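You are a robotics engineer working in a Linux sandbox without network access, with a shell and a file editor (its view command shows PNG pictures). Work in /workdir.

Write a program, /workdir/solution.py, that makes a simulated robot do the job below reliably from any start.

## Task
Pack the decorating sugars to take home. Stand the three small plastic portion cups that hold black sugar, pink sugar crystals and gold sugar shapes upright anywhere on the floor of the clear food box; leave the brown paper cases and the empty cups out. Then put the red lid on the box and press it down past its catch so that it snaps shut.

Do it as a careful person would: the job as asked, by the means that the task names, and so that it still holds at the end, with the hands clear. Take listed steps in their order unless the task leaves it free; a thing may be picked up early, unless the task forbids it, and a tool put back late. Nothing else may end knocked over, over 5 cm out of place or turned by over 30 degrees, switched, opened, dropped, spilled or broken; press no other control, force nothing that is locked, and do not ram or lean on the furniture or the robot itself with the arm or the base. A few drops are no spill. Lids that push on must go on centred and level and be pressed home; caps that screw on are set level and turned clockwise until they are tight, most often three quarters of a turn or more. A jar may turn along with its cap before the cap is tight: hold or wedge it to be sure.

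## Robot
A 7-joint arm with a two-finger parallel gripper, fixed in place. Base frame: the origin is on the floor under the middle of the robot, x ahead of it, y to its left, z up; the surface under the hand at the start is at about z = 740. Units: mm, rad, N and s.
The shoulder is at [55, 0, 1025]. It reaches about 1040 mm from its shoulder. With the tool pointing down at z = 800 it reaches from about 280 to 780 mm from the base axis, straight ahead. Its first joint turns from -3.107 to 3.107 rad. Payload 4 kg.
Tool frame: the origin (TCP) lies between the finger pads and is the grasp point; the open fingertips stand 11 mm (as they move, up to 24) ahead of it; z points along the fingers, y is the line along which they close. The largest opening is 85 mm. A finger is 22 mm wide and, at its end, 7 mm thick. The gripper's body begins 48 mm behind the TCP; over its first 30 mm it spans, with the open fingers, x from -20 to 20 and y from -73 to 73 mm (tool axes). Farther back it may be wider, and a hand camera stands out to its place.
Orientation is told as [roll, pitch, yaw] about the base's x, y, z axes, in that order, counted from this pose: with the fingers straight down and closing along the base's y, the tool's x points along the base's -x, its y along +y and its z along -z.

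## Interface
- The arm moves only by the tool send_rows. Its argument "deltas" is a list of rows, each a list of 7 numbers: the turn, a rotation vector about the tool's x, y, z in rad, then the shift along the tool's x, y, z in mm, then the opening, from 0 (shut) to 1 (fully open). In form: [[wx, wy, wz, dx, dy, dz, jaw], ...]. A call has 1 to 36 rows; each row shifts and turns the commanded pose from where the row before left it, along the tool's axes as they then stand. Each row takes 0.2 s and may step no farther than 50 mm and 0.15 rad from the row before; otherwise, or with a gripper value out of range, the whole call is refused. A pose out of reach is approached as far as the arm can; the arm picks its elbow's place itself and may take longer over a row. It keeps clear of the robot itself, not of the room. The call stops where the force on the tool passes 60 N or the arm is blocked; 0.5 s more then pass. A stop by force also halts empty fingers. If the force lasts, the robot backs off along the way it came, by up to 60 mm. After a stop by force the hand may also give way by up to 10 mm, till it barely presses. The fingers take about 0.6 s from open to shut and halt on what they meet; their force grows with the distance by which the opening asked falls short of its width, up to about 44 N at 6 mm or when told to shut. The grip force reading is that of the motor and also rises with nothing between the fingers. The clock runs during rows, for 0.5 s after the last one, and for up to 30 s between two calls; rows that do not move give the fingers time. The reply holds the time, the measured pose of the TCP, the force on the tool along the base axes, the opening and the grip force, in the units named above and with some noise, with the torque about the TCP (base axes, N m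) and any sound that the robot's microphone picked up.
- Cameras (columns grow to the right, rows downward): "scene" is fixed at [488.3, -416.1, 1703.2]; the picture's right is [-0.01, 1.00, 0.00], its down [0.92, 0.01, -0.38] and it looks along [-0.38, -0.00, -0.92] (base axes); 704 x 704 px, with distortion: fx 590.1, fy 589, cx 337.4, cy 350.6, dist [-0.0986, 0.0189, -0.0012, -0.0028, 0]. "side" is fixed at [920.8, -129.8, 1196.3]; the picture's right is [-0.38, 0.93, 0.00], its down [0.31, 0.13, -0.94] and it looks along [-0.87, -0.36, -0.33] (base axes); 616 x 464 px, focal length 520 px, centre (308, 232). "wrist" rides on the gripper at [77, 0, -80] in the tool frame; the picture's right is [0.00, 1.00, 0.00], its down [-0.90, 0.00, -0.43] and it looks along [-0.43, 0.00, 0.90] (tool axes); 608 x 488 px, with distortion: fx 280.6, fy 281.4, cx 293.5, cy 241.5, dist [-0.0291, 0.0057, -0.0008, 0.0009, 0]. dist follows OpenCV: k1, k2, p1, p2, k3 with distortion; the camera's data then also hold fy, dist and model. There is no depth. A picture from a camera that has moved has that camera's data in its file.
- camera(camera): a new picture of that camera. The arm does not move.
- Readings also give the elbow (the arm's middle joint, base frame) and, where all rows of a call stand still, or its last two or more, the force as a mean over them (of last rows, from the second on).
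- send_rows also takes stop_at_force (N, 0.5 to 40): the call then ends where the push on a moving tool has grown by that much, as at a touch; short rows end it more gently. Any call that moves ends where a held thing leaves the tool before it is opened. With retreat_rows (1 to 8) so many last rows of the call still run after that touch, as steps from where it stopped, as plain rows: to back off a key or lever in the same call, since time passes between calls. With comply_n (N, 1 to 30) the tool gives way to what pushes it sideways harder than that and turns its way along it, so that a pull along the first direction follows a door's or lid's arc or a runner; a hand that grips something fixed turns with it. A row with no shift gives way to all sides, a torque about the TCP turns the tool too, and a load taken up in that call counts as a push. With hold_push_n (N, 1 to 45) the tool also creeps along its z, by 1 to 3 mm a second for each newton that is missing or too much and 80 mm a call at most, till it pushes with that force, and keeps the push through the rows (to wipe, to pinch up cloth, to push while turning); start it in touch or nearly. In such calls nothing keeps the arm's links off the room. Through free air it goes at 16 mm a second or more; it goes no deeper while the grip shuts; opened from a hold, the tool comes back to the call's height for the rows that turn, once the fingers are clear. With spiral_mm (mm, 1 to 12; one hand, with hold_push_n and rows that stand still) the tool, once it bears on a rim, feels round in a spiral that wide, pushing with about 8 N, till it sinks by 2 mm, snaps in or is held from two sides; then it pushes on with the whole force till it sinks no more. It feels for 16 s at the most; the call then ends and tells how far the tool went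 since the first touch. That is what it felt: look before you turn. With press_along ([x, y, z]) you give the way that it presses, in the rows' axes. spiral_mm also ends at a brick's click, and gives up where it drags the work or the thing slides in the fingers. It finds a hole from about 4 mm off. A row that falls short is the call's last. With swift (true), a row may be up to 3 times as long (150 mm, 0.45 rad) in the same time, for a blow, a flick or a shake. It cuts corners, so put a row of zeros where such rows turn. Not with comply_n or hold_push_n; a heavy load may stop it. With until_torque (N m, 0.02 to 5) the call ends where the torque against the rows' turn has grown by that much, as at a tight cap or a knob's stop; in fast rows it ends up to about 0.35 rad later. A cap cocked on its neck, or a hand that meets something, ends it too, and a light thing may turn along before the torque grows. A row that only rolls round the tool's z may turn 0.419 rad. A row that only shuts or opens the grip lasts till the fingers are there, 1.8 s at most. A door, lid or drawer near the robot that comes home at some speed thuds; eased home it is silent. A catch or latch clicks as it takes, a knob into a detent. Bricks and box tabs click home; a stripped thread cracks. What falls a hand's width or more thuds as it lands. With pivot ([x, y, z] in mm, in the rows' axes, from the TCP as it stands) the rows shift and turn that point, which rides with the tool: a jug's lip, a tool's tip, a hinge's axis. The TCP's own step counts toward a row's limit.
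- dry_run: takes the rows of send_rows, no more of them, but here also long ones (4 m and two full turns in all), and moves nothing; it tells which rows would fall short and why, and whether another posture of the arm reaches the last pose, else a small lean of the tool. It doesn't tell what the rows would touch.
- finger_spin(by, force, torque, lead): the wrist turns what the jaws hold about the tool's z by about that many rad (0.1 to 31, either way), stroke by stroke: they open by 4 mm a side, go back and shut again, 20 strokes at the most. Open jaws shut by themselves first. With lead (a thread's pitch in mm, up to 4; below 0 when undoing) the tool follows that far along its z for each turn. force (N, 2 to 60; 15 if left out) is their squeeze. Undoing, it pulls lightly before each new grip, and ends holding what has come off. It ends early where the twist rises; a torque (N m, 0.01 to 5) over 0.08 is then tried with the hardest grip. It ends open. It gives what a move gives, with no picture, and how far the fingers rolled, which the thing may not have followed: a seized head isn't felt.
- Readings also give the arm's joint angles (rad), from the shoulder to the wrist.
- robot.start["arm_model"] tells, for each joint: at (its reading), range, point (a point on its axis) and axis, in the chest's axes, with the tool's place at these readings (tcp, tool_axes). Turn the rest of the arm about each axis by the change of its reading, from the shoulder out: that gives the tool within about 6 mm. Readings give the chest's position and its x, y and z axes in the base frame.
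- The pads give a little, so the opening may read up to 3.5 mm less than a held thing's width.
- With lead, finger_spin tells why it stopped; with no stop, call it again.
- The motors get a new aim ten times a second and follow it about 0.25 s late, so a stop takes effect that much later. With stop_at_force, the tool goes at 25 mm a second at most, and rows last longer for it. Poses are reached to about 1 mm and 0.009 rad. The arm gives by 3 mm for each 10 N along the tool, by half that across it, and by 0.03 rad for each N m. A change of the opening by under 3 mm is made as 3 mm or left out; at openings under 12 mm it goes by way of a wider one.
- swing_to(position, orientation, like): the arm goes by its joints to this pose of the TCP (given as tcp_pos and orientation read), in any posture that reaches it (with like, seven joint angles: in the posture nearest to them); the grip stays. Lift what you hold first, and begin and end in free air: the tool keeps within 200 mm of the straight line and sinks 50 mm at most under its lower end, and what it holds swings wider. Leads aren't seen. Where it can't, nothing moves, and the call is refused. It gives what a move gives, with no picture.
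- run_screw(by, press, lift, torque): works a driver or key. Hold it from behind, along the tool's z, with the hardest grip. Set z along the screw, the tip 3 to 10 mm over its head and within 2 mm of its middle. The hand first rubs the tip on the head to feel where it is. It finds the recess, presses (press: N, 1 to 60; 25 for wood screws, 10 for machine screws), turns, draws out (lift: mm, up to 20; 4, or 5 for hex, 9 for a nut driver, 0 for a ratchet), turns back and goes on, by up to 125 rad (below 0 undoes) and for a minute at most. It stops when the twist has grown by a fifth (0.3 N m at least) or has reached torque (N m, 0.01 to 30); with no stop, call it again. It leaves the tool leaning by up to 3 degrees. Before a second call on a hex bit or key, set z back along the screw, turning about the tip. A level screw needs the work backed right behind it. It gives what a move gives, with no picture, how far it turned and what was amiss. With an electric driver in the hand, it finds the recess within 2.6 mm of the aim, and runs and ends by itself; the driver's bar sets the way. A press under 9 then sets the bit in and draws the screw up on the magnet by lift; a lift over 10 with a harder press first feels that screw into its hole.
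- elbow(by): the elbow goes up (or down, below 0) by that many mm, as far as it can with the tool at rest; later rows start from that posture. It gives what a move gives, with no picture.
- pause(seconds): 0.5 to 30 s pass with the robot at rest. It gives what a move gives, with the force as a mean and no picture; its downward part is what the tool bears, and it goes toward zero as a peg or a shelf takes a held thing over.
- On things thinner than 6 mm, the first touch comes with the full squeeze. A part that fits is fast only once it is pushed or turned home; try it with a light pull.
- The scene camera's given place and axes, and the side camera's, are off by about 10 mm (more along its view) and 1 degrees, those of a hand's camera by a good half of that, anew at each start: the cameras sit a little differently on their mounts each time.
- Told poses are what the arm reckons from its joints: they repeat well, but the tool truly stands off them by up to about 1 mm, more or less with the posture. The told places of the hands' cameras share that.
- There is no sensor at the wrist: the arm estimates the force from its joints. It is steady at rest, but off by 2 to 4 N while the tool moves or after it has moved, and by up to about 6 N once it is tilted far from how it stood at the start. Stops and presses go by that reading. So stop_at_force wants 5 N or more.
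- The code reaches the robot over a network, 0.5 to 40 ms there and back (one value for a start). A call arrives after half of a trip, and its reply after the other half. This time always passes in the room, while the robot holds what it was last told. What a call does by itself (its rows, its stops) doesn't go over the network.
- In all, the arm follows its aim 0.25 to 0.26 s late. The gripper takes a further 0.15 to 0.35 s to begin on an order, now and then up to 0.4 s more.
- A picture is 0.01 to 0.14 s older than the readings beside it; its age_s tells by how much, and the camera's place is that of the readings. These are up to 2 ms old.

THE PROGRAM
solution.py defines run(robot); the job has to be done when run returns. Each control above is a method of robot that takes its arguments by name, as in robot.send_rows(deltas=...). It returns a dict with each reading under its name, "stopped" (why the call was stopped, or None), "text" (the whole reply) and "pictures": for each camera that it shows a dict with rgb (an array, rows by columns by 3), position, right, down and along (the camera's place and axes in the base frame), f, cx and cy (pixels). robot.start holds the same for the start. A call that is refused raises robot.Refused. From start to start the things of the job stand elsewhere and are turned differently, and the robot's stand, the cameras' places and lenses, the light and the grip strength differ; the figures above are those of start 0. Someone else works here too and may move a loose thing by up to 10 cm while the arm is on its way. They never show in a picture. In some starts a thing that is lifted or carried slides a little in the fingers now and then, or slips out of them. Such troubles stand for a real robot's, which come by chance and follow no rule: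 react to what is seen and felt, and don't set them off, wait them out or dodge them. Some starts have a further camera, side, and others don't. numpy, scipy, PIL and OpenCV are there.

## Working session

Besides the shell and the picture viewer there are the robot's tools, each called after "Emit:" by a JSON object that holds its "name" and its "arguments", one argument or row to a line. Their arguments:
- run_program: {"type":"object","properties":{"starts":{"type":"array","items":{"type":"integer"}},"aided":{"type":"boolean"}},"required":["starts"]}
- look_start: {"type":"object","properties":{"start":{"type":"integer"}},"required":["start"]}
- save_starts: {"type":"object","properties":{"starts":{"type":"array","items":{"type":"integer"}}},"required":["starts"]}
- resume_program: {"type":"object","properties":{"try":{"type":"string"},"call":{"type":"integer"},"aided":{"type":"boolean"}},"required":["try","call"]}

Start 0 reads:
clock: 0.0
tcp_pos: [-58.4, -456.0, 1043.8]
orientation: [-0.002, 0.0, 0.0]
force: [0.0, 0.0, 0.0]
moment: [0.0, 0.0, 0.0]
opening: 85.2
finger_force: 0.0
joint angles: [-1.595, 0.401, 0.356, 1.375, -0.14, 1.388, -1.19]
elbow: [50.0, -166.0, 1411.0]
chest position: [0.0, -0.0, 1024.8]
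chest axes: [[1.0, -0.0002, 0.0], [0.0002, 1.0, 0.0], [0.0, 0.0, 1.0]]
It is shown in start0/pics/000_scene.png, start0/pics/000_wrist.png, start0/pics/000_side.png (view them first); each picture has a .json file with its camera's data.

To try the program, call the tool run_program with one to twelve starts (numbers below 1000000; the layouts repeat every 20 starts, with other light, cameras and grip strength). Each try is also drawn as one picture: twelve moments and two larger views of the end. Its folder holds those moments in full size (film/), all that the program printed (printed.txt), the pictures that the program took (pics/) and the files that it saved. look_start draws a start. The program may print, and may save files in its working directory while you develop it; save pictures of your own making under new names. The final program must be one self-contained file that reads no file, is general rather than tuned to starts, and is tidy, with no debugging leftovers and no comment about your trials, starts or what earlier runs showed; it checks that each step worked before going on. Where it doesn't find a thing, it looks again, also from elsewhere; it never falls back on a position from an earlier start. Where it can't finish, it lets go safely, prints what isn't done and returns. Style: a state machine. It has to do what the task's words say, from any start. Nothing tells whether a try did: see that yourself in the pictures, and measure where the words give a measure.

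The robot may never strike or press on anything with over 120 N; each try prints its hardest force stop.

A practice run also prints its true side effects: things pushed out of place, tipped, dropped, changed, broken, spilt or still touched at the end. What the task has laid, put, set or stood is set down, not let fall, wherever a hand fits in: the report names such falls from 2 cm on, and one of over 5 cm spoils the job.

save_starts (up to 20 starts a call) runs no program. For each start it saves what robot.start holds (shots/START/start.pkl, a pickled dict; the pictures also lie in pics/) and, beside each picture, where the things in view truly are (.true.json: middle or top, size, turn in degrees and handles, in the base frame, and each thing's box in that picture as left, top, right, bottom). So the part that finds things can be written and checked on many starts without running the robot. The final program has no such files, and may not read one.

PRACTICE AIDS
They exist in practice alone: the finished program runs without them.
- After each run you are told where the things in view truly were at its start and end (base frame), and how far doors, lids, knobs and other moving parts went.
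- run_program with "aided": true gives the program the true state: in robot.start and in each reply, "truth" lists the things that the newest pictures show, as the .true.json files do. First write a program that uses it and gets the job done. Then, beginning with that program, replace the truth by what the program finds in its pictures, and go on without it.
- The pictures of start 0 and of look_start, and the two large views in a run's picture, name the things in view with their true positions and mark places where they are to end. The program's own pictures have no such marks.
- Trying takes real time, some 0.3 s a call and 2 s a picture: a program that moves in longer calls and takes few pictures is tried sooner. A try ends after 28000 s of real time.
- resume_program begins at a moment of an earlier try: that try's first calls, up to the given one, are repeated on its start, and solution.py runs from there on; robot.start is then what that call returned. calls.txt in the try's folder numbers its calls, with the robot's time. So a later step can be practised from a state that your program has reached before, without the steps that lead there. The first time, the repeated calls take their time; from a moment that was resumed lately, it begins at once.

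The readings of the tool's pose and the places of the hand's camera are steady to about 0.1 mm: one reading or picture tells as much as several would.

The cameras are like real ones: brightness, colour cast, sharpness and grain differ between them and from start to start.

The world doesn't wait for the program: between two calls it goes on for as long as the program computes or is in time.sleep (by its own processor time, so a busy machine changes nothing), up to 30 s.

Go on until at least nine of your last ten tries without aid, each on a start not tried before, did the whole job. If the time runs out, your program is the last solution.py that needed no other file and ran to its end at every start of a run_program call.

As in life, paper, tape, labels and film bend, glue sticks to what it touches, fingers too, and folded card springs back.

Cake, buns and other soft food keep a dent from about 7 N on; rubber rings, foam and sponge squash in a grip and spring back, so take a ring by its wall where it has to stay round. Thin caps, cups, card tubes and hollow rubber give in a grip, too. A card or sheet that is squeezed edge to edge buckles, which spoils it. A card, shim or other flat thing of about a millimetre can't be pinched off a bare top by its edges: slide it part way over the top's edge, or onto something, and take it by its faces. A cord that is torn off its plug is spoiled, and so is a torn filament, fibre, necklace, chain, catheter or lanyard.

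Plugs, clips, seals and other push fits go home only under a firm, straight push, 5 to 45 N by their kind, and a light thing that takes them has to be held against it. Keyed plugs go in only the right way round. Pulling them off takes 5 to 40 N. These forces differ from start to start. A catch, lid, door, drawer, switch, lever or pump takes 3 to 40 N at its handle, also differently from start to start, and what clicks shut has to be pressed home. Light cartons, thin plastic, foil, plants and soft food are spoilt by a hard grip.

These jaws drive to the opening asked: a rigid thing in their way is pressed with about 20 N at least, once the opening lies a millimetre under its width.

```bash
cd /workdir && ls -laR . | head -50 && for f in start0/pics/*.json; do echo $f; cat $f; echo; done; nproc; python3 -V; python3 -c "import cv2, numpy, scipy; print(cv2.__version__, numpy.__version__, scipy.__version__)"
```

```text
.:
total 16
drwxr-xr-x  4 agent agent 4096 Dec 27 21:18 .
drwxr-xr-x 22 root  root  4096 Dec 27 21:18 ..
drwxr-xr-x  2 agent agent 4096 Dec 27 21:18 pics
drwxr-xr-x  3 agent agent 4096 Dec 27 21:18 start0

./pics:
total 8
drwxr-xr-x 2 agent agent 4096 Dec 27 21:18 .
drwxr-xr-x 4 agent agent 4096 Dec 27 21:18 ..

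./start0:
total 12
drwxr-xr-x 3 agent agent 4096 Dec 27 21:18 .
drwxr-xr-x 4 agent agent 4096 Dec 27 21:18 ..
drwxr-xr-x 2 agent agent 4096 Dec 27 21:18 pics

./start0/pics:
total 1308
drwxr-xr-x 2 agent agent   4096 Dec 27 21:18 .
drwxr-xr-x 3 agent agent   4096 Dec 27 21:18 ..
-rw-r--r-- 1 agent agent    273 Jan  1  1970 000_scene.json
-rw-r--r-- 1 agent agent 576310 Jan  1  1970 000_scene.png
-rw-r--r-- 1 agent agent    197 Jan  1  1970 000_side.json
-rw-r--r-- 1 agent agent 360335 Jan  1  1970 000_side.png
-rw-r--r-- 1 agent agent    274 Jan  1  1970 000_wrist.json
-rw-r--r-- 1 agent agent 379086 Jan  1  1970 000_wrist.png
start0/pics/000_scene.json
{"position": [488.3, -416.1, 1703.2], "right": [-0.0065, 1.0, 0.0], "down": [0.9237, 0.006, -0.3832], "along": [-0.3832, -0.0025, -0.9237], "f": 590.1, "cx": 337.4, "cy": 350.6, "fy": 589.0, "dist": [-0.0986, 0.0189, -0.0012, -0.0028, 0], "model": "radial", "age_s": 0.095}
start0/pics/000_side.json
{"position": [920.8, -129.8, 1196.3], "right": [-0.3772, 0.9261, 0.0], "down": [0.3071, 0.1251, -0.9434], "along": [-0.8737, -0.3559, -0.3316], "f": 520.5, "cx": 308.0, "cy": 232.0, "age_s": 0.047}
start0/pics/000_wrist.json
{"position": [-135.5, -456.3, 1123.0], "right": [-0.0013, 1.0, -0.003], "down": [0.9029, 0.0024, 0.4301], "along": [0.4301, -0.002, -0.9028], "f": 280.6, "cx": 293.5, "cy": 241.5, "fy": 281.4, "dist": [-0.0291, 0.0057, -0.0008, 0.0009, 0], "model": "radial", "age_s": 0.025}
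2
Python 3.13.15
4.12.0 2.3.5 1.16.1
```

View /workdir/start0/pics/000_scene.png

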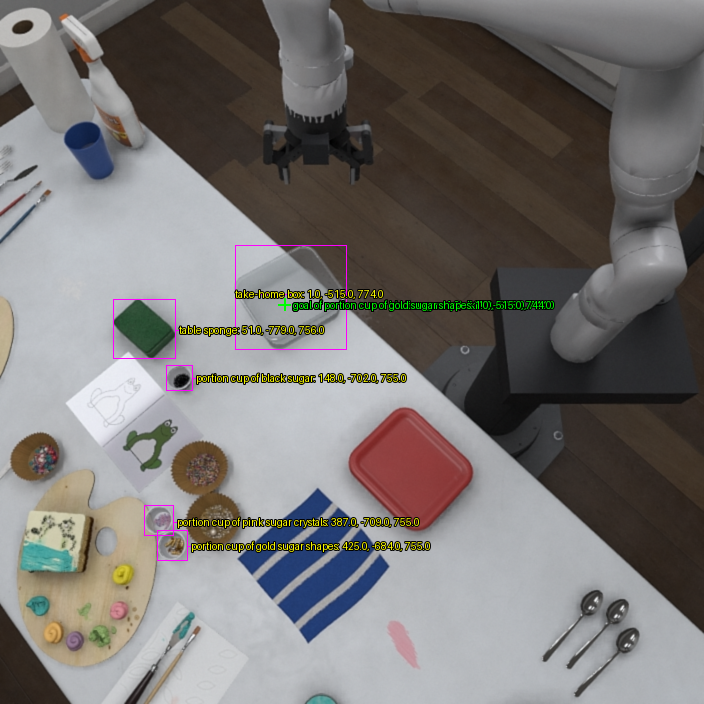

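View /workdir/start0/pics/000_wrist.png

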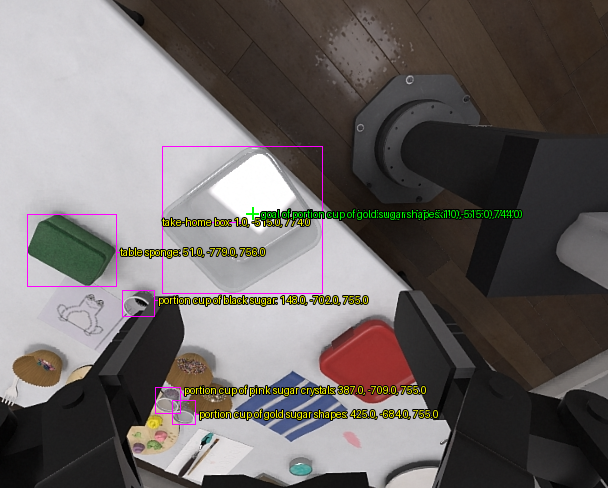

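View /workdir/start0/pics/000_side.png

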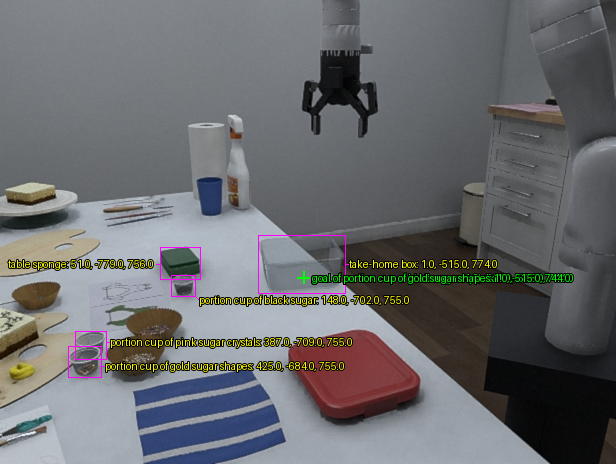

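Emit:
{"name": "save_starts", "arguments": {
  "starts": [0,1,2,3,4,5,6,7,8,9,10,11,12,13,14,15,16,17,18,19]
}}

```text
shots/0: start.pkl, pics/000_scene.true.json, pics/000_wrist.true.json, pics/000_side.true.json
shots/1: start.pkl, pics/000_scene.true.json, pics/000_wrist.true.json, pics/000_side.true.json
shots/2: start.pkl, pics/000_scene.true.json, pics/000_wrist.true.json, pics/000_side.true.json
shots/3: start.pkl, pics/000_scene.true.json, pics/000_wrist.true.json, pics/000_side.true.json
shots/4: start.pkl, pics/000_scene.true.json, pics/000_wrist.true.json, pics/000_side.true.json
shots/5: start.pkl, pics/000_scene.true.json, pics/000_wrist.true.json, pics/000_side.true.json
shots/6: start.pkl, pics/000_scene.true.json, pics/000_wrist.true.json, pics/000_side.true.json
shots/7: start.pkl, pics/000_scene.true.json, pics/000_wrist.true.json, pics/000_side.true.json
shots/8: start.pkl, pics/000_scene.true.json, pics/000_wrist.true.json, pics/000_side.true.json
shots/9: start.pkl, pics/000_scene.true.json, pics/000_wrist.true.json, pics/000_side.true.json
shots/10: start.pkl, pics/000_scene.true.json, pics/000_wrist.true.json, pics/000_side.true.json
shots/11: start.pkl, pics/000_scene.true.json, pics/000_wrist.true.json, pics/000_side.true.json
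shots/12: start.pkl, pics/000_scene.true.json, pics/000_wrist.true.json, pics/000_side.true.json
shots/13: start.pkl, pics/000_scene.true.json, pics/000_wrist.true.json, pics/000_side.true.json
shots/14: start.pkl, pics/000_scene.true.json, pics/000_wrist.true.json, pics/000_side.true.json
shots/15: start.pkl, pics/000_scene.true.json, pics/000_wrist.true.json, pics/000_side.true.json
shots/16: start.pkl, pics/000_scene.true.json, pics/000_wrist.true.json, pics/000_side.true.json
shots/17: start.pkl, pics/000_scene.true.json, pics/000_wrist.true.json, pics/000_side.true.json
shots/18: start.pkl, pics/000_scene.true.json, pics/000_wrist.true.json, pics/000_side.true.json
shots/19: start.pkl, pics/000_scene.true.json, pics/000_wrist.true.json, pics/000_side.true.json
```

```bash
cd /workdir && ls shots/0 shots/0/pics; cat shots/0/pics/000_scene.true.json; echo; python3 -c "
import pickle
d=pickle.load(open('shots/0/start.pkl','rb'))
for k,v in d.items():
    if k=='pictures':
        for c,p in v.items():
            print(c,{kk:(vv if kk!='rgb' else vv.shape) for kk,vv in p.items()})
    else: print(k,v)
"
```

```text
shots/0:
pics
start.pkl

shots/0/pics:
000_scene.json
000_scene.png
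000_scene.true.json
000_side.json
000_side.png
000_side.true.json
000_wrist.json
000_wrist.png
000_wrist.true.json
{"time_s": 0.0, "things": [{"name": "portion cup of black sugar", "centre": [148.0, -702.0, 755.0], "size": [42.0, 41.0, 30.0], "yaw": -158.0, "tilt": 0, "foot_top_z": [740.0, 770.0], "box": [166, 365, 192, 390]}, {"name": "box", "top": [1.0, -515.0, 744.0], "size": [130.0, 110.0], "yaw": 123.0}, {"name": "portion cup of pink sugar crystals", "centre": [387.0, -709.0, 755.0], "size": [42.0, 41.0, 30.0], "yaw": 45.0, "tilt": 0, "foot_top_z": [740.0, 770.0], "box": [144, 505, 173, 535]}, {"name": "portion cup of gold sugar shapes", "centre": [425.0, -684.0, 755.0], "size": [42.0, 41.0, 30.0], "yaw": 45.0, "tilt": 0, "foot_top_z": [740.0, 770.0], "box": [157, 530, 187, 560]}, {"name": "take-home box", "centre": [1.0, -515.0, 774.0], "size": [162.0, 142.0, 68.0], "yaw": 123.0, "tilt": 0, "foot_top_z": [740.0, 808.0], "box": [235, 245, 346, 349]}, {"name": "table sponge", "centre": [51.0, -779.0, 756.0], "corners": [[57.0, -726.0, 743.0], [-1.0, -794.0, 743.0], [45.0, -833.0, 757.0], [102.0, -764.0, 769.0]], "top_z": 772.0, "box": [113, 299, 175, 358]}]}
stopped None
text clock: 0.0
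tcp_pos: [-58.4, -456.0, 1043.8]
orientation: [-0.002, 0.0, 0.0]
force: [0.0, 0.0, 0.0]
moment: [0.0, 0.0, 0.0]
opening: 85.2
finger_force: 0.0
joint angles: [-1.595, 0.401, 0.356, 1.375, -0.14, 1.388, -1.19]
elbow: [50.0, -166.0, 1411.0]
chest position: [0.0, -0.0, 1024.8]
chest axes: [[1.0, -0.0002, 0.0], [0.0002, 1.0, 0.0], [0.0, 0.0, 1.0]]
clock 0.0
tcp_pos [-58.4, -456.0, 1043.8]
orientation [-0.002, 0.0, 0.0]
force [0.0, 0.0, 0.0]
moment [0.0, 0.0, 0.0]
opening 85.2
finger_force 0.0
joint angles [-1.595, 0.401, 0.356, 1.375, -0.14, 1.388, -1.19]
elbow [50.0, -166.0, 1411.0]
chest position [0.0, -0.0, 1024.8]
chest axes [[1.0, -0.0002, 0.0], [0.0002, 1.0, 0.0], [0.0, 0.0, 1.0]]
scene {'position': array([ 488.3, -416.1, 1703.2]), 'right': array([-0.0065,  1.    ,  0.    ]), 'down': array([ 0.9237,  0.006 , -0.3832]), 'along': array([-0.3832, -0.0025, -0.9237]), 'f': 590.1, 'cx': 337.4, 'cy': 350.6, 'fy': 589.0, 'dist': array([-0.0986,  0.0189, -0.0012, -0.0028,  0.    ]), 'model': 'radial', 'age_s': 0.095, 'rgb': (704, 704, 3)}
wrist {'position': array([-135.5, -456.3, 1123. ]), 'right': array([-0.0013,  1.    , -0.003 ]), 'down': array([0.9029, 0.0024, 0.4301]), 'along': array([ 0.4301, -0.002 , -0.9028]), 'f': 280.6, 'cx': 293.5, 'cy': 241.5, 'fy': 281.4, 'dist': array([-0.0291,  0.0057, -0.0008,  0.0009,  0.    ]), 'model': 'radial', 'age_s': 0.025, 'rgb': (488, 608, 3)}
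side {'position': array([ 920.8, -129.8, 1196.3]), 'right': array([-0.3772,  0.9261,  0.    ]), 'down': array([ 0.3071,  0.1251, -0.9434]), 'along': array([-0.8737, -0.3559, -0.3316]), 'f': 520.5, 'cx': 308.0, 'cy': 232.0, 'age_s': 0.047, 'rgb': (464, 616, 3)}
arm_model {'at': [-1.59558, 0.40177, 0.35605, 1.37602, -0.1398, 1.38754, -1.19101], 'range': [[-3.05433, 3.05433], [-2.19911, 2.19911], [-3.05433, 3.05433], [0.03491, 2.53073], [-3.05433, 3.05433], [-2.04204, 2.04204], [-3.05433, 3.05433]], 'point': [[60.0, 0.0, -128.4], [54.6, 0.1, 0.0], [46.2, -81.9, 193.6], [50.1, -166.4, 386.4], [-20.0, -358.9, 347.7], [-58.5, -455.7, 328.5], [-58.3, -456.0, 161.0]], 'axis': [[0.0, 0.0, 1.0], [0.9997, -0.0248, 0.0], [0.0097, 0.3909, -0.9204], [0.929, -0.344, -0.1363], [0.3648, 0.9132, 0.1815], [0.9286, -0.371, 0.0007], [-0.0003, 0.0011, 1.0]], 'slides': [False, False, False, False, False, False, False], 'tcp': [-58.2, -456.1, 19.0], 'tool_axes': [[-1.0, 0.0004, -0.0003], [0.0004, 1.0, -0.0011], [0.0003, -0.0011, -1.0]]}
```

```bash
cd /workdir && cat > dump.py <<'E'
import pickle,json,sys,os
for s in range(20):
    d=pickle.load(open(f'shots/{s}/start.pkl','rb'))
    print('==',s,d['tcp_pos'],d['orientation'],d['joint angles'],d['chest position'],list(d['pictures']), d['pictures']['scene']['position'],d['pictures']['scene']['rgb'].shape,d['pictures']['scene']['f'],d['pictures']['wrist']['rgb'].shape,d['pictures']['wrist']['f'])
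    seen={}
    for c in ['scene','wrist','side']:
        p=f'shots/{s}/pics/000_{c}.true.json'
        if os.path.exists(p):
            for t in json.load(open(p))['things']:
                seen.setdefault(t['name'],t)
    for n,t in seen.items():
        print('   ',n,t.get('centre',t.get('top')),t.get('size'),t.get('yaw'),t.get('foot_top_z'))
E
python3 dump.py
```

```text
== 0 [-58.4, -456.0, 1043.8] [-0.002, 0.0, 0.0] [-1.595, 0.401, 0.356, 1.375, -0.14, 1.388, -1.19] [0.0, -0.0, 1024.8] ['scene', 'wrist', 'side'] [ 488.3 -416.1 1703.2] (704, 704, 3) 590.1 (488, 608, 3) 280.6
    portion cup of black sugar [148.0, -702.0, 755.0] [42.0, 41.0, 30.0] -158.0 [740.0, 770.0]
    box [1.0, -515.0, 744.0] [130.0, 110.0] 123.0 None
    portion cup of pink sugar crystals [387.0, -709.0, 755.0] [42.0, 41.0, 30.0] 45.0 [740.0, 770.0]
    portion cup of gold sugar shapes [425.0, -684.0, 755.0] [42.0, 41.0, 30.0] 45.0 [740.0, 770.0]
    take-home box [1.0, -515.0, 774.0] [162.0, 142.0, 68.0] 123.0 [740.0, 808.0]
    table sponge [51.0, -779.0, 756.0] None None None
== 1 [413.7, -325.8, 1089.9] [0.0, 0.0, 0.0] [-0.522, 0.414, 0.374, 1.211, -0.147, 1.541, -2.272] [-0.2, -0.0, 1024.9] ['scene', 'wrist', 'side'] [ 727.2  -31.5 1696.8] (704, 704, 3) 699.1 (488, 608, 3) 280.6
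    portion cup of black sugar [647.0, -67.0, 755.0] [42.0, 41.0, 30.0] 90.0 [740.0, 770.0]
    box [327.0, -37.0, 744.0] [130.0, 110.0] -49.0 None
    portion cup of pink sugar crystals [675.0, -27.0, 755.0] [42.0, 41.0, 30.0] 90.0 [740.0, 770.0]
    portion cup of gold sugar shapes [674.0, 182.0, 755.0] [42.0, 41.0, 30.0] -172.0 [740.0, 770.0]
    take-home box [327.0, -37.0, 774.0] [162.0, 142.0, 68.0] -49.0 [740.0, 808.0]
    table sponge [487.0, -315.0, 756.0] None None None
    frog pattern card [605.0, -200.0, 740.0] None None None
== 2 [509.6, -111.4, 1045.5] [-0.002, 0.0, 0.002] [0.265, 0.44, 0.799, 1.41, -0.312, 1.421, -2.609] [-0.1, 0.1, 1024.7] ['scene', 'wrist', 'side'] [ 417.4  204.3 1709.4] (704, 704, 3) 576.2 (488, 608, 3) 280.6
    portion cup of black sugar [529.0, -2.0, 755.0] [42.0, 41.0, 30.0] -26.0 [740.0, 770.0]
    box [353.0, 78.0, 744.0] [130.0, 110.0] -117.0 None
    portion cup of pink sugar crystals [725.0, 123.0, 755.0] [42.0, 41.0, 30.0] 90.0 [740.0, 770.0]
    portion cup of gold sugar shapes [579.0, 191.0, 755.0] [42.0, 41.0, 30.0] 66.0 [740.0, 770.0]
    take-home box [353.0, 78.0, 774.0] [162.0, 142.0, 68.0] -117.0 [740.0, 808.0]
    table sponge [537.0, -165.0, 756.0] None None None
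    frog pattern card [655.0, -50.0, 740.0] None None None
    baking case of rainbow sprinkles [624.0, 103.0, 755.0] [87.0, 85.0, 30.0] 90.0 [740.0, 770.0]
    baking case of mixed sprinkles [812.0, -101.0, 755.0] [80.0, 78.0, 29.0] 90.0 [740.0, 769.0]
    baking case of sugar pearls [662.0, 183.0, 755.0] [84.0, 82.0, 30.0] 90.0 [740.0, 769.0]
== 3 [363.5, -268.7, 1088.2] [0.0, -0.002, 0.0] [-0.592, 0.22, 0.178, 1.473, -0.04, 1.45, -2.372] [-0.2, 0.0, 1024.8] ['scene', 'wrist', 'side'] [ 582.6  -81.9 1728.2] (704, 704, 3) 661.2 (488, 608, 3) 280.6
    portion cup of black sugar [647.0, -67.0, 755.0] [42.0, 41.0, 30.0] 90.0 [740.0, 770.0]
    box [320.0, -162.0, 744.0] [130.0, 110.0] 26.0 None
    portion cup of pink sugar crystals [675.0, -27.0, 755.0] [42.0, 41.0, 30.0] 90.0 [740.0, 770.0]
    portion cup of gold sugar shapes [675.0, 141.0, 755.0] [42.0, 41.0, 30.0] 5.0 [740.0, 770.0]
    take-home box [320.0, -162.0, 774.0] [162.0, 142.0, 68.0] 26.0 [740.0, 808.0]
    table sponge [487.0, -315.0, 756.0] None None None
    frog pattern card [605.0, -200.0, 740.0] None None None
== 4 [354.8, 353.6, 1037.5] [0.002, -0.002, 0.0] [0.829, 0.375, -0.066, 1.419, 0.026, 1.346, 2.244] [0.0, -0.2, 1024.8] ['scene', 'wrist', 'side'] [ 496.6  427.4 1704.1] (704, 704, 3) 593.8 (488, 608, 3) 280.6
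    portion cup of black sugar [417.0, 697.0, 755.0] [42.0, 41.0, 30.0] 180.0 [740.0, 770.0]
    box [442.0, 321.0, 744.0] [130.0, 110.0] -112.0 None
    portion cup of pink sugar crystals [378.0, 725.0, 755.0] [42.0, 41.0, 30.0] 180.0 [740.0, 770.0]
    portion cup of gold sugar shapes [230.0, 719.0, 755.0] [42.0, 41.0, 30.0] 73.0 [740.0, 770.0]
    take-home box [442.0, 321.0, 774.0] [162.0, 142.0, 68.0] -112.0 [740.0, 808.0]
    lid [160.0, 380.0, 758.0] [170.0, 150.0, 17.0] 180.0 [750.0, 767.0]
    baking case of rainbow sprinkles [397.0, 623.0, 755.0] [87.0, 85.0, 30.0] 180.0 [740.0, 770.0]
    baking case of sugar pearls [318.0, 662.0, 755.0] [84.0, 82.0, 30.0] 180.0 [740.0, 769.0]
    wiping cloth [163.0, 592.0, 741.0] None None None
== 5 [398.0, 248.6, 997.4] [0.0, 0.0, 0.0] [0.415, 0.328, -0.291, 1.641, 0.099, 1.187, 2.412] [0.1, -0.1, 1024.8] ['scene', 'wrist', 'side'] [ 363.3 -154.9 1727.5] (704, 704, 3) 597.6 (488, 608, 3) 280.6
    portion cup of black sugar [797.0, 33.0, 755.0] [42.0, 41.0, 30.0] 90.0 [740.0, 770.0]
    box [414.0, -93.0, 744.0] [130.0, 110.0] -17.0 None
    portion cup of pink sugar crystals [825.0, 73.0, 755.0] [42.0, 41.0, 30.0] 90.0 [740.0, 770.0]
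    portion cup of gold sugar shapes [853.0, 142.0, 755.0] [42.0, 41.0, 30.0] -169.0 [740.0, 770.0]
    take-home box [414.0, -93.0, 774.0] [162.0, 142.0, 68.0] -17.0 [740.0, 808.0]
    lid [480.0, 290.0, 758.0] [170.0, 150.0, 17.0] 90.0 [750.0, 767.0]
    wiping cloth [692.0, 288.0, 741.0] None None None
== 6 [473.6, -267.4, 1026.7] [-0.001, -0.001, -0.002] [-0.251, 0.48, 0.534, 1.344, -0.241, 1.381, -2.365] [0.1, 0.0, 1024.7] ['scene', 'wrist', 'side'] [ 363.5   67.3 1751. ] (704, 704, 3) 601.6 (488, 608, 3) 280.6
    portion cup of black sugar [647.0, -67.0, 755.0] [42.0, 41.0, 30.0] 90.0 [740.0, 770.0]
    box [317.0, -137.0, 744.0] [130.0, 110.0] 81.0 None
    portion cup of pink sugar crystals [675.0, -27.0, 755.0] [42.0, 41.0, 30.0] 90.0 [740.0, 770.0]
    portion cup of gold sugar shapes [684.0, 17.0, 755.0] [42.0, 41.0, 30.0] 90.0 [740.0, 770.0]
    take-home box [317.0, -137.0, 774.0] [162.0, 142.0, 68.0] 81.0 [740.0, 808.0]
    table sponge [487.0, -315.0, 756.0] None None None
    frog pattern card [605.0, -200.0, 740.0] None None None
    baking case of rainbow sprinkles [574.0, -47.0, 755.0] [87.0, 85.0, 30.0] 90.0 [740.0, 770.0]
    baking case of mixed sprinkles [762.0, -251.0, 755.0] [80.0, 78.0, 29.0] 90.0 [740.0, 769.0]
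    baking case of sugar pearls [612.0, 33.0, 755.0] [84.0, 82.0, 30.0] 90.0 [740.0, 769.0]
== 7 [351.9, 296.0, 1016.7] [0.0, 0.002, 0.002] [0.747, 0.288, -0.054, 1.614, 0.014, 1.241, 2.34] [0.1, -0.1, 1024.8] ['scene', 'wrist', 'side'] [ 655.2  -91.4 1710.2] (704, 704, 3) 663.7 (488, 608, 3) 280.6
    portion cup of black sugar [603.0, -155.0, 755.0] [42.0, 41.0, 30.0] -104.0 [740.0, 770.0]
    box [433.0, -93.0, 744.0] [130.0, 110.0] 174.0 None
    portion cup of pink sugar crystals [775.0, -27.0, 755.0] [42.0, 41.0, 30.0] 90.0 [740.0, 770.0]
    portion cup of gold sugar shapes [823.0, 49.0, 755.0] [42.0, 41.0, 30.0] 93.0 [740.0, 770.0]
    take-home box [433.0, -93.0, 774.0] [162.0, 142.0, 68.0] 174.0 [740.0, 808.0]
    lid [430.0, 190.0, 758.0] [170.0, 150.0, 17.0] 90.0 [750.0, 767.0]
    teaspoon [430.0, 535.0, 747.0] [140.0, 29.0, 14.0] -180.0 [740.0, 754.0]
    wiping cloth [642.0, 188.0, 741.0] None None None
== 8 [536.4, -88.0, 1020.4] [0.0, 0.0, 0.0] [0.288, 0.506, 0.78, 1.395, -0.354, 1.382, -2.648] [-0.1, 0.0, 1024.7] ['scene', 'wrist', 'side'] [ 602.3   98.3 1705.4] (704, 704, 3) 644.3 (488, 608, 3) 280.6
    portion cup of black sugar [697.0, -17.0, 755.0] [42.0, 41.0, 30.0] 90.0 [740.0, 770.0]
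    box [386.0, -34.0, 744.0] [130.0, 110.0] -177.0 None
    portion cup of pink sugar crystals [725.0, 23.0, 755.0] [42.0, 41.0, 30.0] 90.0 [740.0, 770.0]
    portion cup of gold sugar shapes [734.0, 67.0, 755.0] [42.0, 41.0, 30.0] 90.0 [740.0, 770.0]
    take-home box [386.0, -34.0, 774.0] [162.0, 142.0, 68.0] -177.0 [740.0, 808.0]
    baking case of rainbow sprinkles [624.0, 3.0, 755.0] [87.0, 85.0, 30.0] 90.0 [740.0, 770.0]
    frog pattern card [655.0, -150.0, 740.0] None None None
    table sponge [537.0, -265.0, 756.0] None None None
    baking case of sugar pearls [662.0, 83.0, 755.0] [84.0, 82.0, 30.0] 90.0 [740.0, 769.0]
    baking case of mixed sprinkles [812.0, -201.0, 755.0] [80.0, 78.0, 29.0] 90.0 [740.0, 769.0]
    yellow icing dollop [822.0, 44.0, 749.0] None None None
    painted cake [867.0, -65.0, 760.0] None None None
    wiping cloth [592.0, 238.0, 741.0] None None None
    used wooden palette [858.0, -13.0, 742.0] [279.0, 257.0, 4.0] 90.0 [740.0, 744.0]
    lid [380.0, 240.0, 758.0] [170.0, 150.0, 17.0] 90.0 [750.0, 767.0]
== 9 [416.1, 195.8, 1074.2] [0.0, 0.0, 0.002] [0.063, 0.281, -0.588, 1.487, 0.157, 1.419, 2.487] [0.0, 0.1, 1024.8] ['scene', 'wrist', 'side'] [ 213.  -123.4 1690. ] (704, 704, 3) 882.8 (488, 608, 3) 280.6
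    portion cup of black sugar [647.0, -67.0, 755.0] [42.0, 41.0, 30.0] 90.0 [740.0, 770.0]
    box [385.0, -38.0, 744.0] [130.0, 110.0] -38.0 None
    portion cup of pink sugar crystals [675.0, -27.0, 755.0] [42.0, 41.0, 30.0] 90.0 [740.0, 770.0]
    portion cup of gold sugar shapes [684.0, 17.0, 755.0] [42.0, 41.0, 30.0] 90.0 [740.0, 770.0]
    take-home box [385.0, -38.0, 774.0] [162.0, 142.0, 68.0] -38.0 [740.0, 808.0]
    lid [330.0, 190.0, 758.0] [170.0, 150.0, 17.0] 90.0 [750.0, 767.0]
    wiping cloth [542.0, 188.0, 741.0] None None None
    baking case of sugar pearls [612.0, 33.0, 755.0] [84.0, 82.0, 30.0] 90.0 [740.0, 769.0]
    baking case of rainbow sprinkles [574.0, -47.0, 755.0] [87.0, 85.0, 30.0] 90.0 [740.0, 770.0]
== 10 [435.0, -149.2, 1093.4] [0.0, 0.0, 0.0] [-0.026, 0.222, 0.463, 1.471, -0.099, 1.471, -2.655] [0.2, 0.1, 1024.8] ['scene', 'wrist', 'side'] [ 576.6   -2.  1717.5] (704, 704, 3) 616.2 (488, 608, 3) 280.6
    portion cup of black sugar [697.0, -67.0, 755.0] [42.0, 41.0, 30.0] 90.0 [740.0, 770.0]
    box [411.0, -14.0, 744.0] [130.0, 110.0] 96.0 None
    portion cup of pink sugar crystals [725.0, -27.0, 755.0] [42.0, 41.0, 30.0] 90.0 [740.0, 770.0]
    portion cup of gold sugar shapes [741.0, 43.0, 755.0] [42.0, 41.0, 30.0] -7.0 [740.0, 770.0]
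    take-home box [411.0, -14.0, 774.0] [162.0, 142.0, 68.0] 96.0 [740.0, 808.0]
    table sponge [537.0, -315.0, 756.0] None None None
    baking case of rainbow sprinkles [624.0, -47.0, 755.0] [87.0, 85.0, 30.0] 90.0 [740.0, 770.0]
    frog pattern card [655.0, -200.0, 740.0] None None None
    baking case of sugar pearls [662.0, 33.0, 755.0] [84.0, 82.0, 30.0] 90.0 [740.0, 769.0]
== 11 [448.6, -306.9, 1065.6] [0.0, 0.0, 0.0] [-0.417, 0.459, 0.429, 1.229, -0.185, 1.492, -2.32] [0.0, 0.1, 1024.7] ['scene', 'wrist', 'side'] [ 407.2  155.4 1719.1] (704, 704, 3) 612.5 (488, 608, 3) 280.6
    portion cup of black sugar [797.0, -67.0, 755.0] [42.0, 41.0, 30.0] 90.0 [740.0, 770.0]
    box [538.0, -4.0, 744.0] [130.0, 110.0] -21.0 None
    portion cup of pink sugar crystals [825.0, -27.0, 755.0] [42.0, 41.0, 30.0] 90.0 [740.0, 770.0]
    portion cup of gold sugar shapes [823.0, 164.0, 755.0] [42.0, 41.0, 30.0] 180.0 [740.0, 770.0]
    take-home box [538.0, -4.0, 774.0] [162.0, 142.0, 68.0] -21.0 [740.0, 808.0]
    table sponge [637.0, -315.0, 756.0] None None None
== 12 [32.0, -444.8, 985.0] [0.003, -0.002, -0.003] [-1.634, 0.38, 0.007, 1.585, -0.003, 1.18, -1.504] [0.0, -0.1, 1024.8] ['scene', 'wrist', 'side'] [ 208.1 -135.2 1678.1] (704, 704, 3) 615.6 (488, 608, 3) 280.6
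    portion cup of black sugar [148.0, -644.0, 755.0] [42.0, 41.0, 30.0] -149.0 [740.0, 770.0]
    box [112.0, -484.0, 744.0] [130.0, 110.0] 140.0 None
    portion cup of pink sugar crystals [387.0, -709.0, 755.0] [42.0, 41.0, 30.0] 45.0 [740.0, 770.0]
    portion cup of gold sugar shapes [344.0, -540.0, 755.0] [42.0, 41.0, 30.0] 122.0 [740.0, 770.0]
    take-home box [112.0, -484.0, 774.0] [162.0, 142.0, 68.0] 140.0 [740.0, 808.0]
    lid [297.0, -311.0, 758.0] [170.0, 150.0, 17.0] 45.0 [750.0, 767.0]
    table sponge [51.0, -779.0, 756.0] None None None
    baking case of rainbow sprinkles [301.0, -651.0, 755.0] [87.0, 85.0, 30.0] 45.0 [740.0, 770.0]
== 13 [324.3, 319.3, 1044.3] [0.002, 0.0, -0.002] [0.791, 0.267, -0.112, 1.553, 0.03, 1.319, 2.234] [-0.1, -0.1, 1024.7] ['scene', 'wrist', 'side'] [ 806.4   45.5 2015.5] (704, 704, 3) 882.8 (488, 608, 3) 280.6
    portion cup of black sugar [697.0, -67.0, 755.0] [42.0, 41.0, 30.0] 90.0 [740.0, 770.0]
    box [403.0, -54.0, 744.0] [130.0, 110.0] 149.0 None
    portion cup of pink sugar crystals [725.0, -28.0, 755.0] [42.0, 41.0, 30.0] 90.0 [740.0, 770.0]
    portion cup of gold sugar shapes [707.0, 163.0, 755.0] [42.0, 41.0, 30.0] 103.0 [740.0, 770.0]
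    take-home box [403.0, -54.0, 774.0] [162.0, 142.0, 68.0] 149.0 [740.0, 808.0]
    lid [380.0, 190.0, 758.0] [170.0, 150.0, 17.0] 90.0 [750.0, 767.0]
    teaspoon [380.0, 535.0, 747.0] [140.0, 29.0, 14.0] -180.0 [740.0, 754.0]
    wiping cloth [592.0, 187.0, 741.0] None None None
== 14 [316.1, -334.1, 1065.2] [-0.002, -0.002, 0.0] [-0.915, 0.267, 0.007, 1.482, -0.002, 1.391, -2.22] [0.0, -0.0, 1024.9] ['scene', 'wrist', 'side'] [ 488.1 -192.1 1746.1] (704, 704, 3) 760.9 (488, 608, 3) 280.6
    portion cup of black sugar [647.0, -67.0, 755.0] [42.0, 41.0, 30.0] 90.0 [740.0, 770.0]
    box [278.0, -167.0, 744.0] [130.0, 110.0] -90.0 None
    portion cup of pink sugar crystals [675.0, -27.0, 755.0] [42.0, 41.0, 30.0] 90.0 [740.0, 770.0]
    portion cup of gold sugar shapes [684.0, 17.0, 755.0] [42.0, 41.0, 30.0] 90.0 [740.0, 770.0]
    take-home box [278.0, -167.0, 774.0] [162.0, 142.0, 68.0] -90.0 [740.0, 808.0]
    table sponge [487.0, -315.0, 756.0] None None None
== 15 [-14.8, 459.4, 1003.9] [-0.002, 0.0, -0.002] [1.632, 0.415, -0.147, 1.475, 0.063, 1.258, 1.354] [0.0, -0.1, 1024.8] ['scene', 'wrist', 'side'] [ 316.   490.6 1783.8] (704, 704, 3) 634.9 (488, 608, 3) 280.6
    portion cup of black sugar [317.0, 697.0, 755.0] [42.0, 41.0, 30.0] 180.0 [740.0, 770.0]
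    box [391.0, 392.0, 744.0] [130.0, 110.0] -15.0 None
    portion cup of pink sugar crystals [278.0, 725.0, 755.0] [42.0, 41.0, 30.0] 180.0 [740.0, 770.0]
    portion cup of gold sugar shapes [195.0, 783.0, 755.0] [42.0, 41.0, 30.0] -92.0 [740.0, 770.0]
    take-home box [391.0, 392.0, 774.0] [162.0, 142.0, 68.0] -15.0 [740.0, 808.0]
    lid [60.0, 380.0, 758.0] [170.0, 150.0, 17.0] 180.0 [750.0, 767.0]
    wiping cloth [63.0, 592.0, 741.0] None None None
    pan of teal food paint [-100.0, 734.0, 747.0] [56.0, 56.0, 13.0] 168.0 [740.0, 753.0]
    teaspoon [-285.0, 380.0, 747.0] [140.0, 29.0, 14.0] -90.0 [740.0, 754.0]
    baking case of sugar pearls [218.0, 662.0, 755.0] [84.0, 82.0, 30.0] 180.0 [740.0, 769.0]
    pan of pink food paint [-182.0, 760.0, 747.0] [56.0, 56.0, 13.0] -172.0 [740.0, 753.0]
    baking case of rainbow sprinkles [297.0, 623.0, 755.0] [87.0, 85.0, 30.0] 180.0 [740.0, 770.0]
    pan of yellow food paint [-247.0, 728.0, 747.0] [56.0, 56.0, 13.0] -155.0 [740.0, 753.0]
== 16 [360.7, 261.8, 996.6] [0.0, 0.0, 0.0] [0.546, 0.276, -0.213, 1.709, 0.063, 1.164, 2.365] [-0.0, 0.2, 1024.9] ['scene', 'wrist', 'side'] [ 586.7  461.9 1690.7] (704, 704, 3) 622.2 (488, 608, 3) 280.6
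    portion cup of black sugar [626.0, 185.0, 755.0] [42.0, 41.0, 30.0] 89.0 [740.0, 770.0]
    box [449.0, 69.0, 744.0] [130.0, 110.0] -137.0 None
    portion cup of pink sugar crystals [709.0, 387.0, 755.0] [42.0, 41.0, 30.0] 135.0 [740.0, 770.0]
    portion cup of gold sugar shapes [684.0, 425.0, 755.0] [42.0, 41.0, 30.0] 135.0 [740.0, 770.0]
    take-home box [449.0, 69.0, 774.0] [162.0, 142.0, 68.0] -137.0 [740.0, 808.0]
    lid [311.0, 297.0, 758.0] [170.0, 150.0, 17.0] 135.0 [750.0, 767.0]
    wiping cloth [463.0, 445.0, 741.0] None None None
    baking case of sugar pearls [622.0, 385.0, 755.0] [84.0, 82.0, 30.0] 135.0 [740.0, 769.0]
    baking case of rainbow sprinkles [651.0, 302.0, 755.0] [87.0, 85.0, 30.0] 135.0 [740.0, 770.0]
== 17 [337.7, -288.9, 1055.0] [0.0, 0.0, 0.002] [-0.782, 0.225, 0.035, 1.573, -0.007, 1.344, -2.323] [-0.0, -0.0, 1024.8] ['scene', 'wrist', 'side'] [ 634.3  227.3 1748.4] (704, 704, 3) 627.9 (488, 608, 3) 280.6
    portion cup of black sugar [573.0, 78.0, 755.0] [42.0, 41.0, 30.0] 103.0 [740.0, 770.0]
    box [430.0, -191.0, 744.0] [130.0, 110.0] -116.0 None
    portion cup of pink sugar crystals [775.0, 23.0, 755.0] [42.0, 41.0, 30.0] 90.0 [740.0, 770.0]
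    portion cup of gold sugar shapes [814.0, 103.0, 755.0] [42.0, 41.0, 30.0] -59.0 [740.0, 770.0]
    take-home box [430.0, -191.0, 774.0] [162.0, 142.0, 68.0] -116.0 [740.0, 808.0]
    table sponge [587.0, -265.0, 756.0] None None None
    kitchen cleaner spray trigger [335.0, -717.0, 965.0] None None None
    kitchen cleaner spray [335.0, -680.0, 875.0] [111.0, 58.0, 270.0] 90.0 [740.0, 1010.0]
== 18 [429.3, -164.4, 1076.0] [0.0, 0.0, 0.0] [-0.028, 0.232, 0.511, 1.518, -0.113, 1.419, -2.597] [0.2, 0.1, 1024.7] ['scene', 'wrist', 'side'] [ 560.7  -46.9 1738.1] (704, 704, 3) 739.2 (488, 608, 3) 280.6
    portion cup of black sugar [697.0, -17.0, 755.0] [42.0, 41.0, 30.0] 90.0 [740.0, 770.0]
    box [310.0, -34.0, 744.0] [130.0, 110.0] 172.0 None
    portion cup of pink sugar crystals [725.0, 23.0, 755.0] [42.0, 41.0, 30.0] 90.0 [740.0, 770.0]
    portion cup of gold sugar shapes [757.0, 104.0, 755.0] [42.0, 41.0, 30.0] 68.0 [740.0, 770.0]
    take-home box [310.0, -34.0, 774.0] [162.0, 142.0, 68.0] 172.0 [740.0, 808.0]
    table sponge [537.0, -265.0, 756.0] None None None
    frog pattern card [655.0, -150.0, 740.0] None None None
    baking case of rainbow sprinkles [624.0, 3.0, 755.0] [87.0, 85.0, 30.0] 90.0 [740.0, 770.0]
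== 19 [349.1, 337.8, 988.8] [0.002, 0.0, 0.0] [0.771, 0.379, -0.124, 1.583, 0.049, 1.183, 2.236] [0.1, -0.0, 1025.1] ['scene', 'wrist', 'side'] [ 680.8 -195.1 1661.2] (704, 704, 3) 617.6 (488, 608, 3) 280.6
    portion cup of black sugar [621.0, -110.0, 755.0] [42.0, 41.0, 30.0] 4.0 [740.0, 770.0]
    box [483.0, 94.0, 744.0] [130.0, 110.0] 171.0 None
    portion cup of pink sugar crystals [825.0, 72.0, 755.0] [42.0, 41.0, 30.0] 90.0 [740.0, 770.0]
    portion cup of gold sugar shapes [848.0, 143.0, 755.0] [42.0, 41.0, 30.0] -78.0 [740.0, 770.0]
    take-home box [483.0, 94.0, 774.0] [162.0, 142.0, 68.0] 171.0 [740.0, 808.0]
    lid [480.0, 290.0, 758.0] [170.0, 150.0, 17.0] 90.0 [750.0, 767.0]
    teaspoon [480.0, 635.0, 747.0] [140.0, 29.0, 14.0] -180.0 [740.0, 754.0]
    wiping cloth [692.0, 287.0, 741.0] None None None
```

```bash
cd /workdir && mkdir -p v && cat > mont.py <<'E'
import pickle,cv2,numpy as np,sys
def mont(ims,cols,size=None):
    if size: ims=[cv2.resize(i,size,interpolation=cv2.INTER_AREA) for i in ims]
    h=max(i.shape[0] for i in ims); w=max(i.shape[1] for i in ims)
    rows=(len(ims)+cols-1)//cols
    o=np.zeros((rows*h,cols*w,3),np.uint8)
    for k,i in enumerate(ims):
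        o[k//cols*h:k//cols*h+i.shape[0],k%cols*w:k%cols*w+i.shape[1]]=i
    return o
if __name__=='__main__':
  for g in range(5):
    ims=[]
    for s in range(g*4,g*4+4):
        d=pickle.load(open(f'shots/{s}/start.pkl','rb'))
        im=d['pictures']['scene']['rgb'][:,:,::-1].copy()
        cv2.putText(im,str(s),(10,30),0,1,(0,255,255),2)
        ims.append(im)
    cv2.imwrite(f'v/scene{g}.png',mont(ims,2))
E
python3 mont.py
```

```text
(no output)
```

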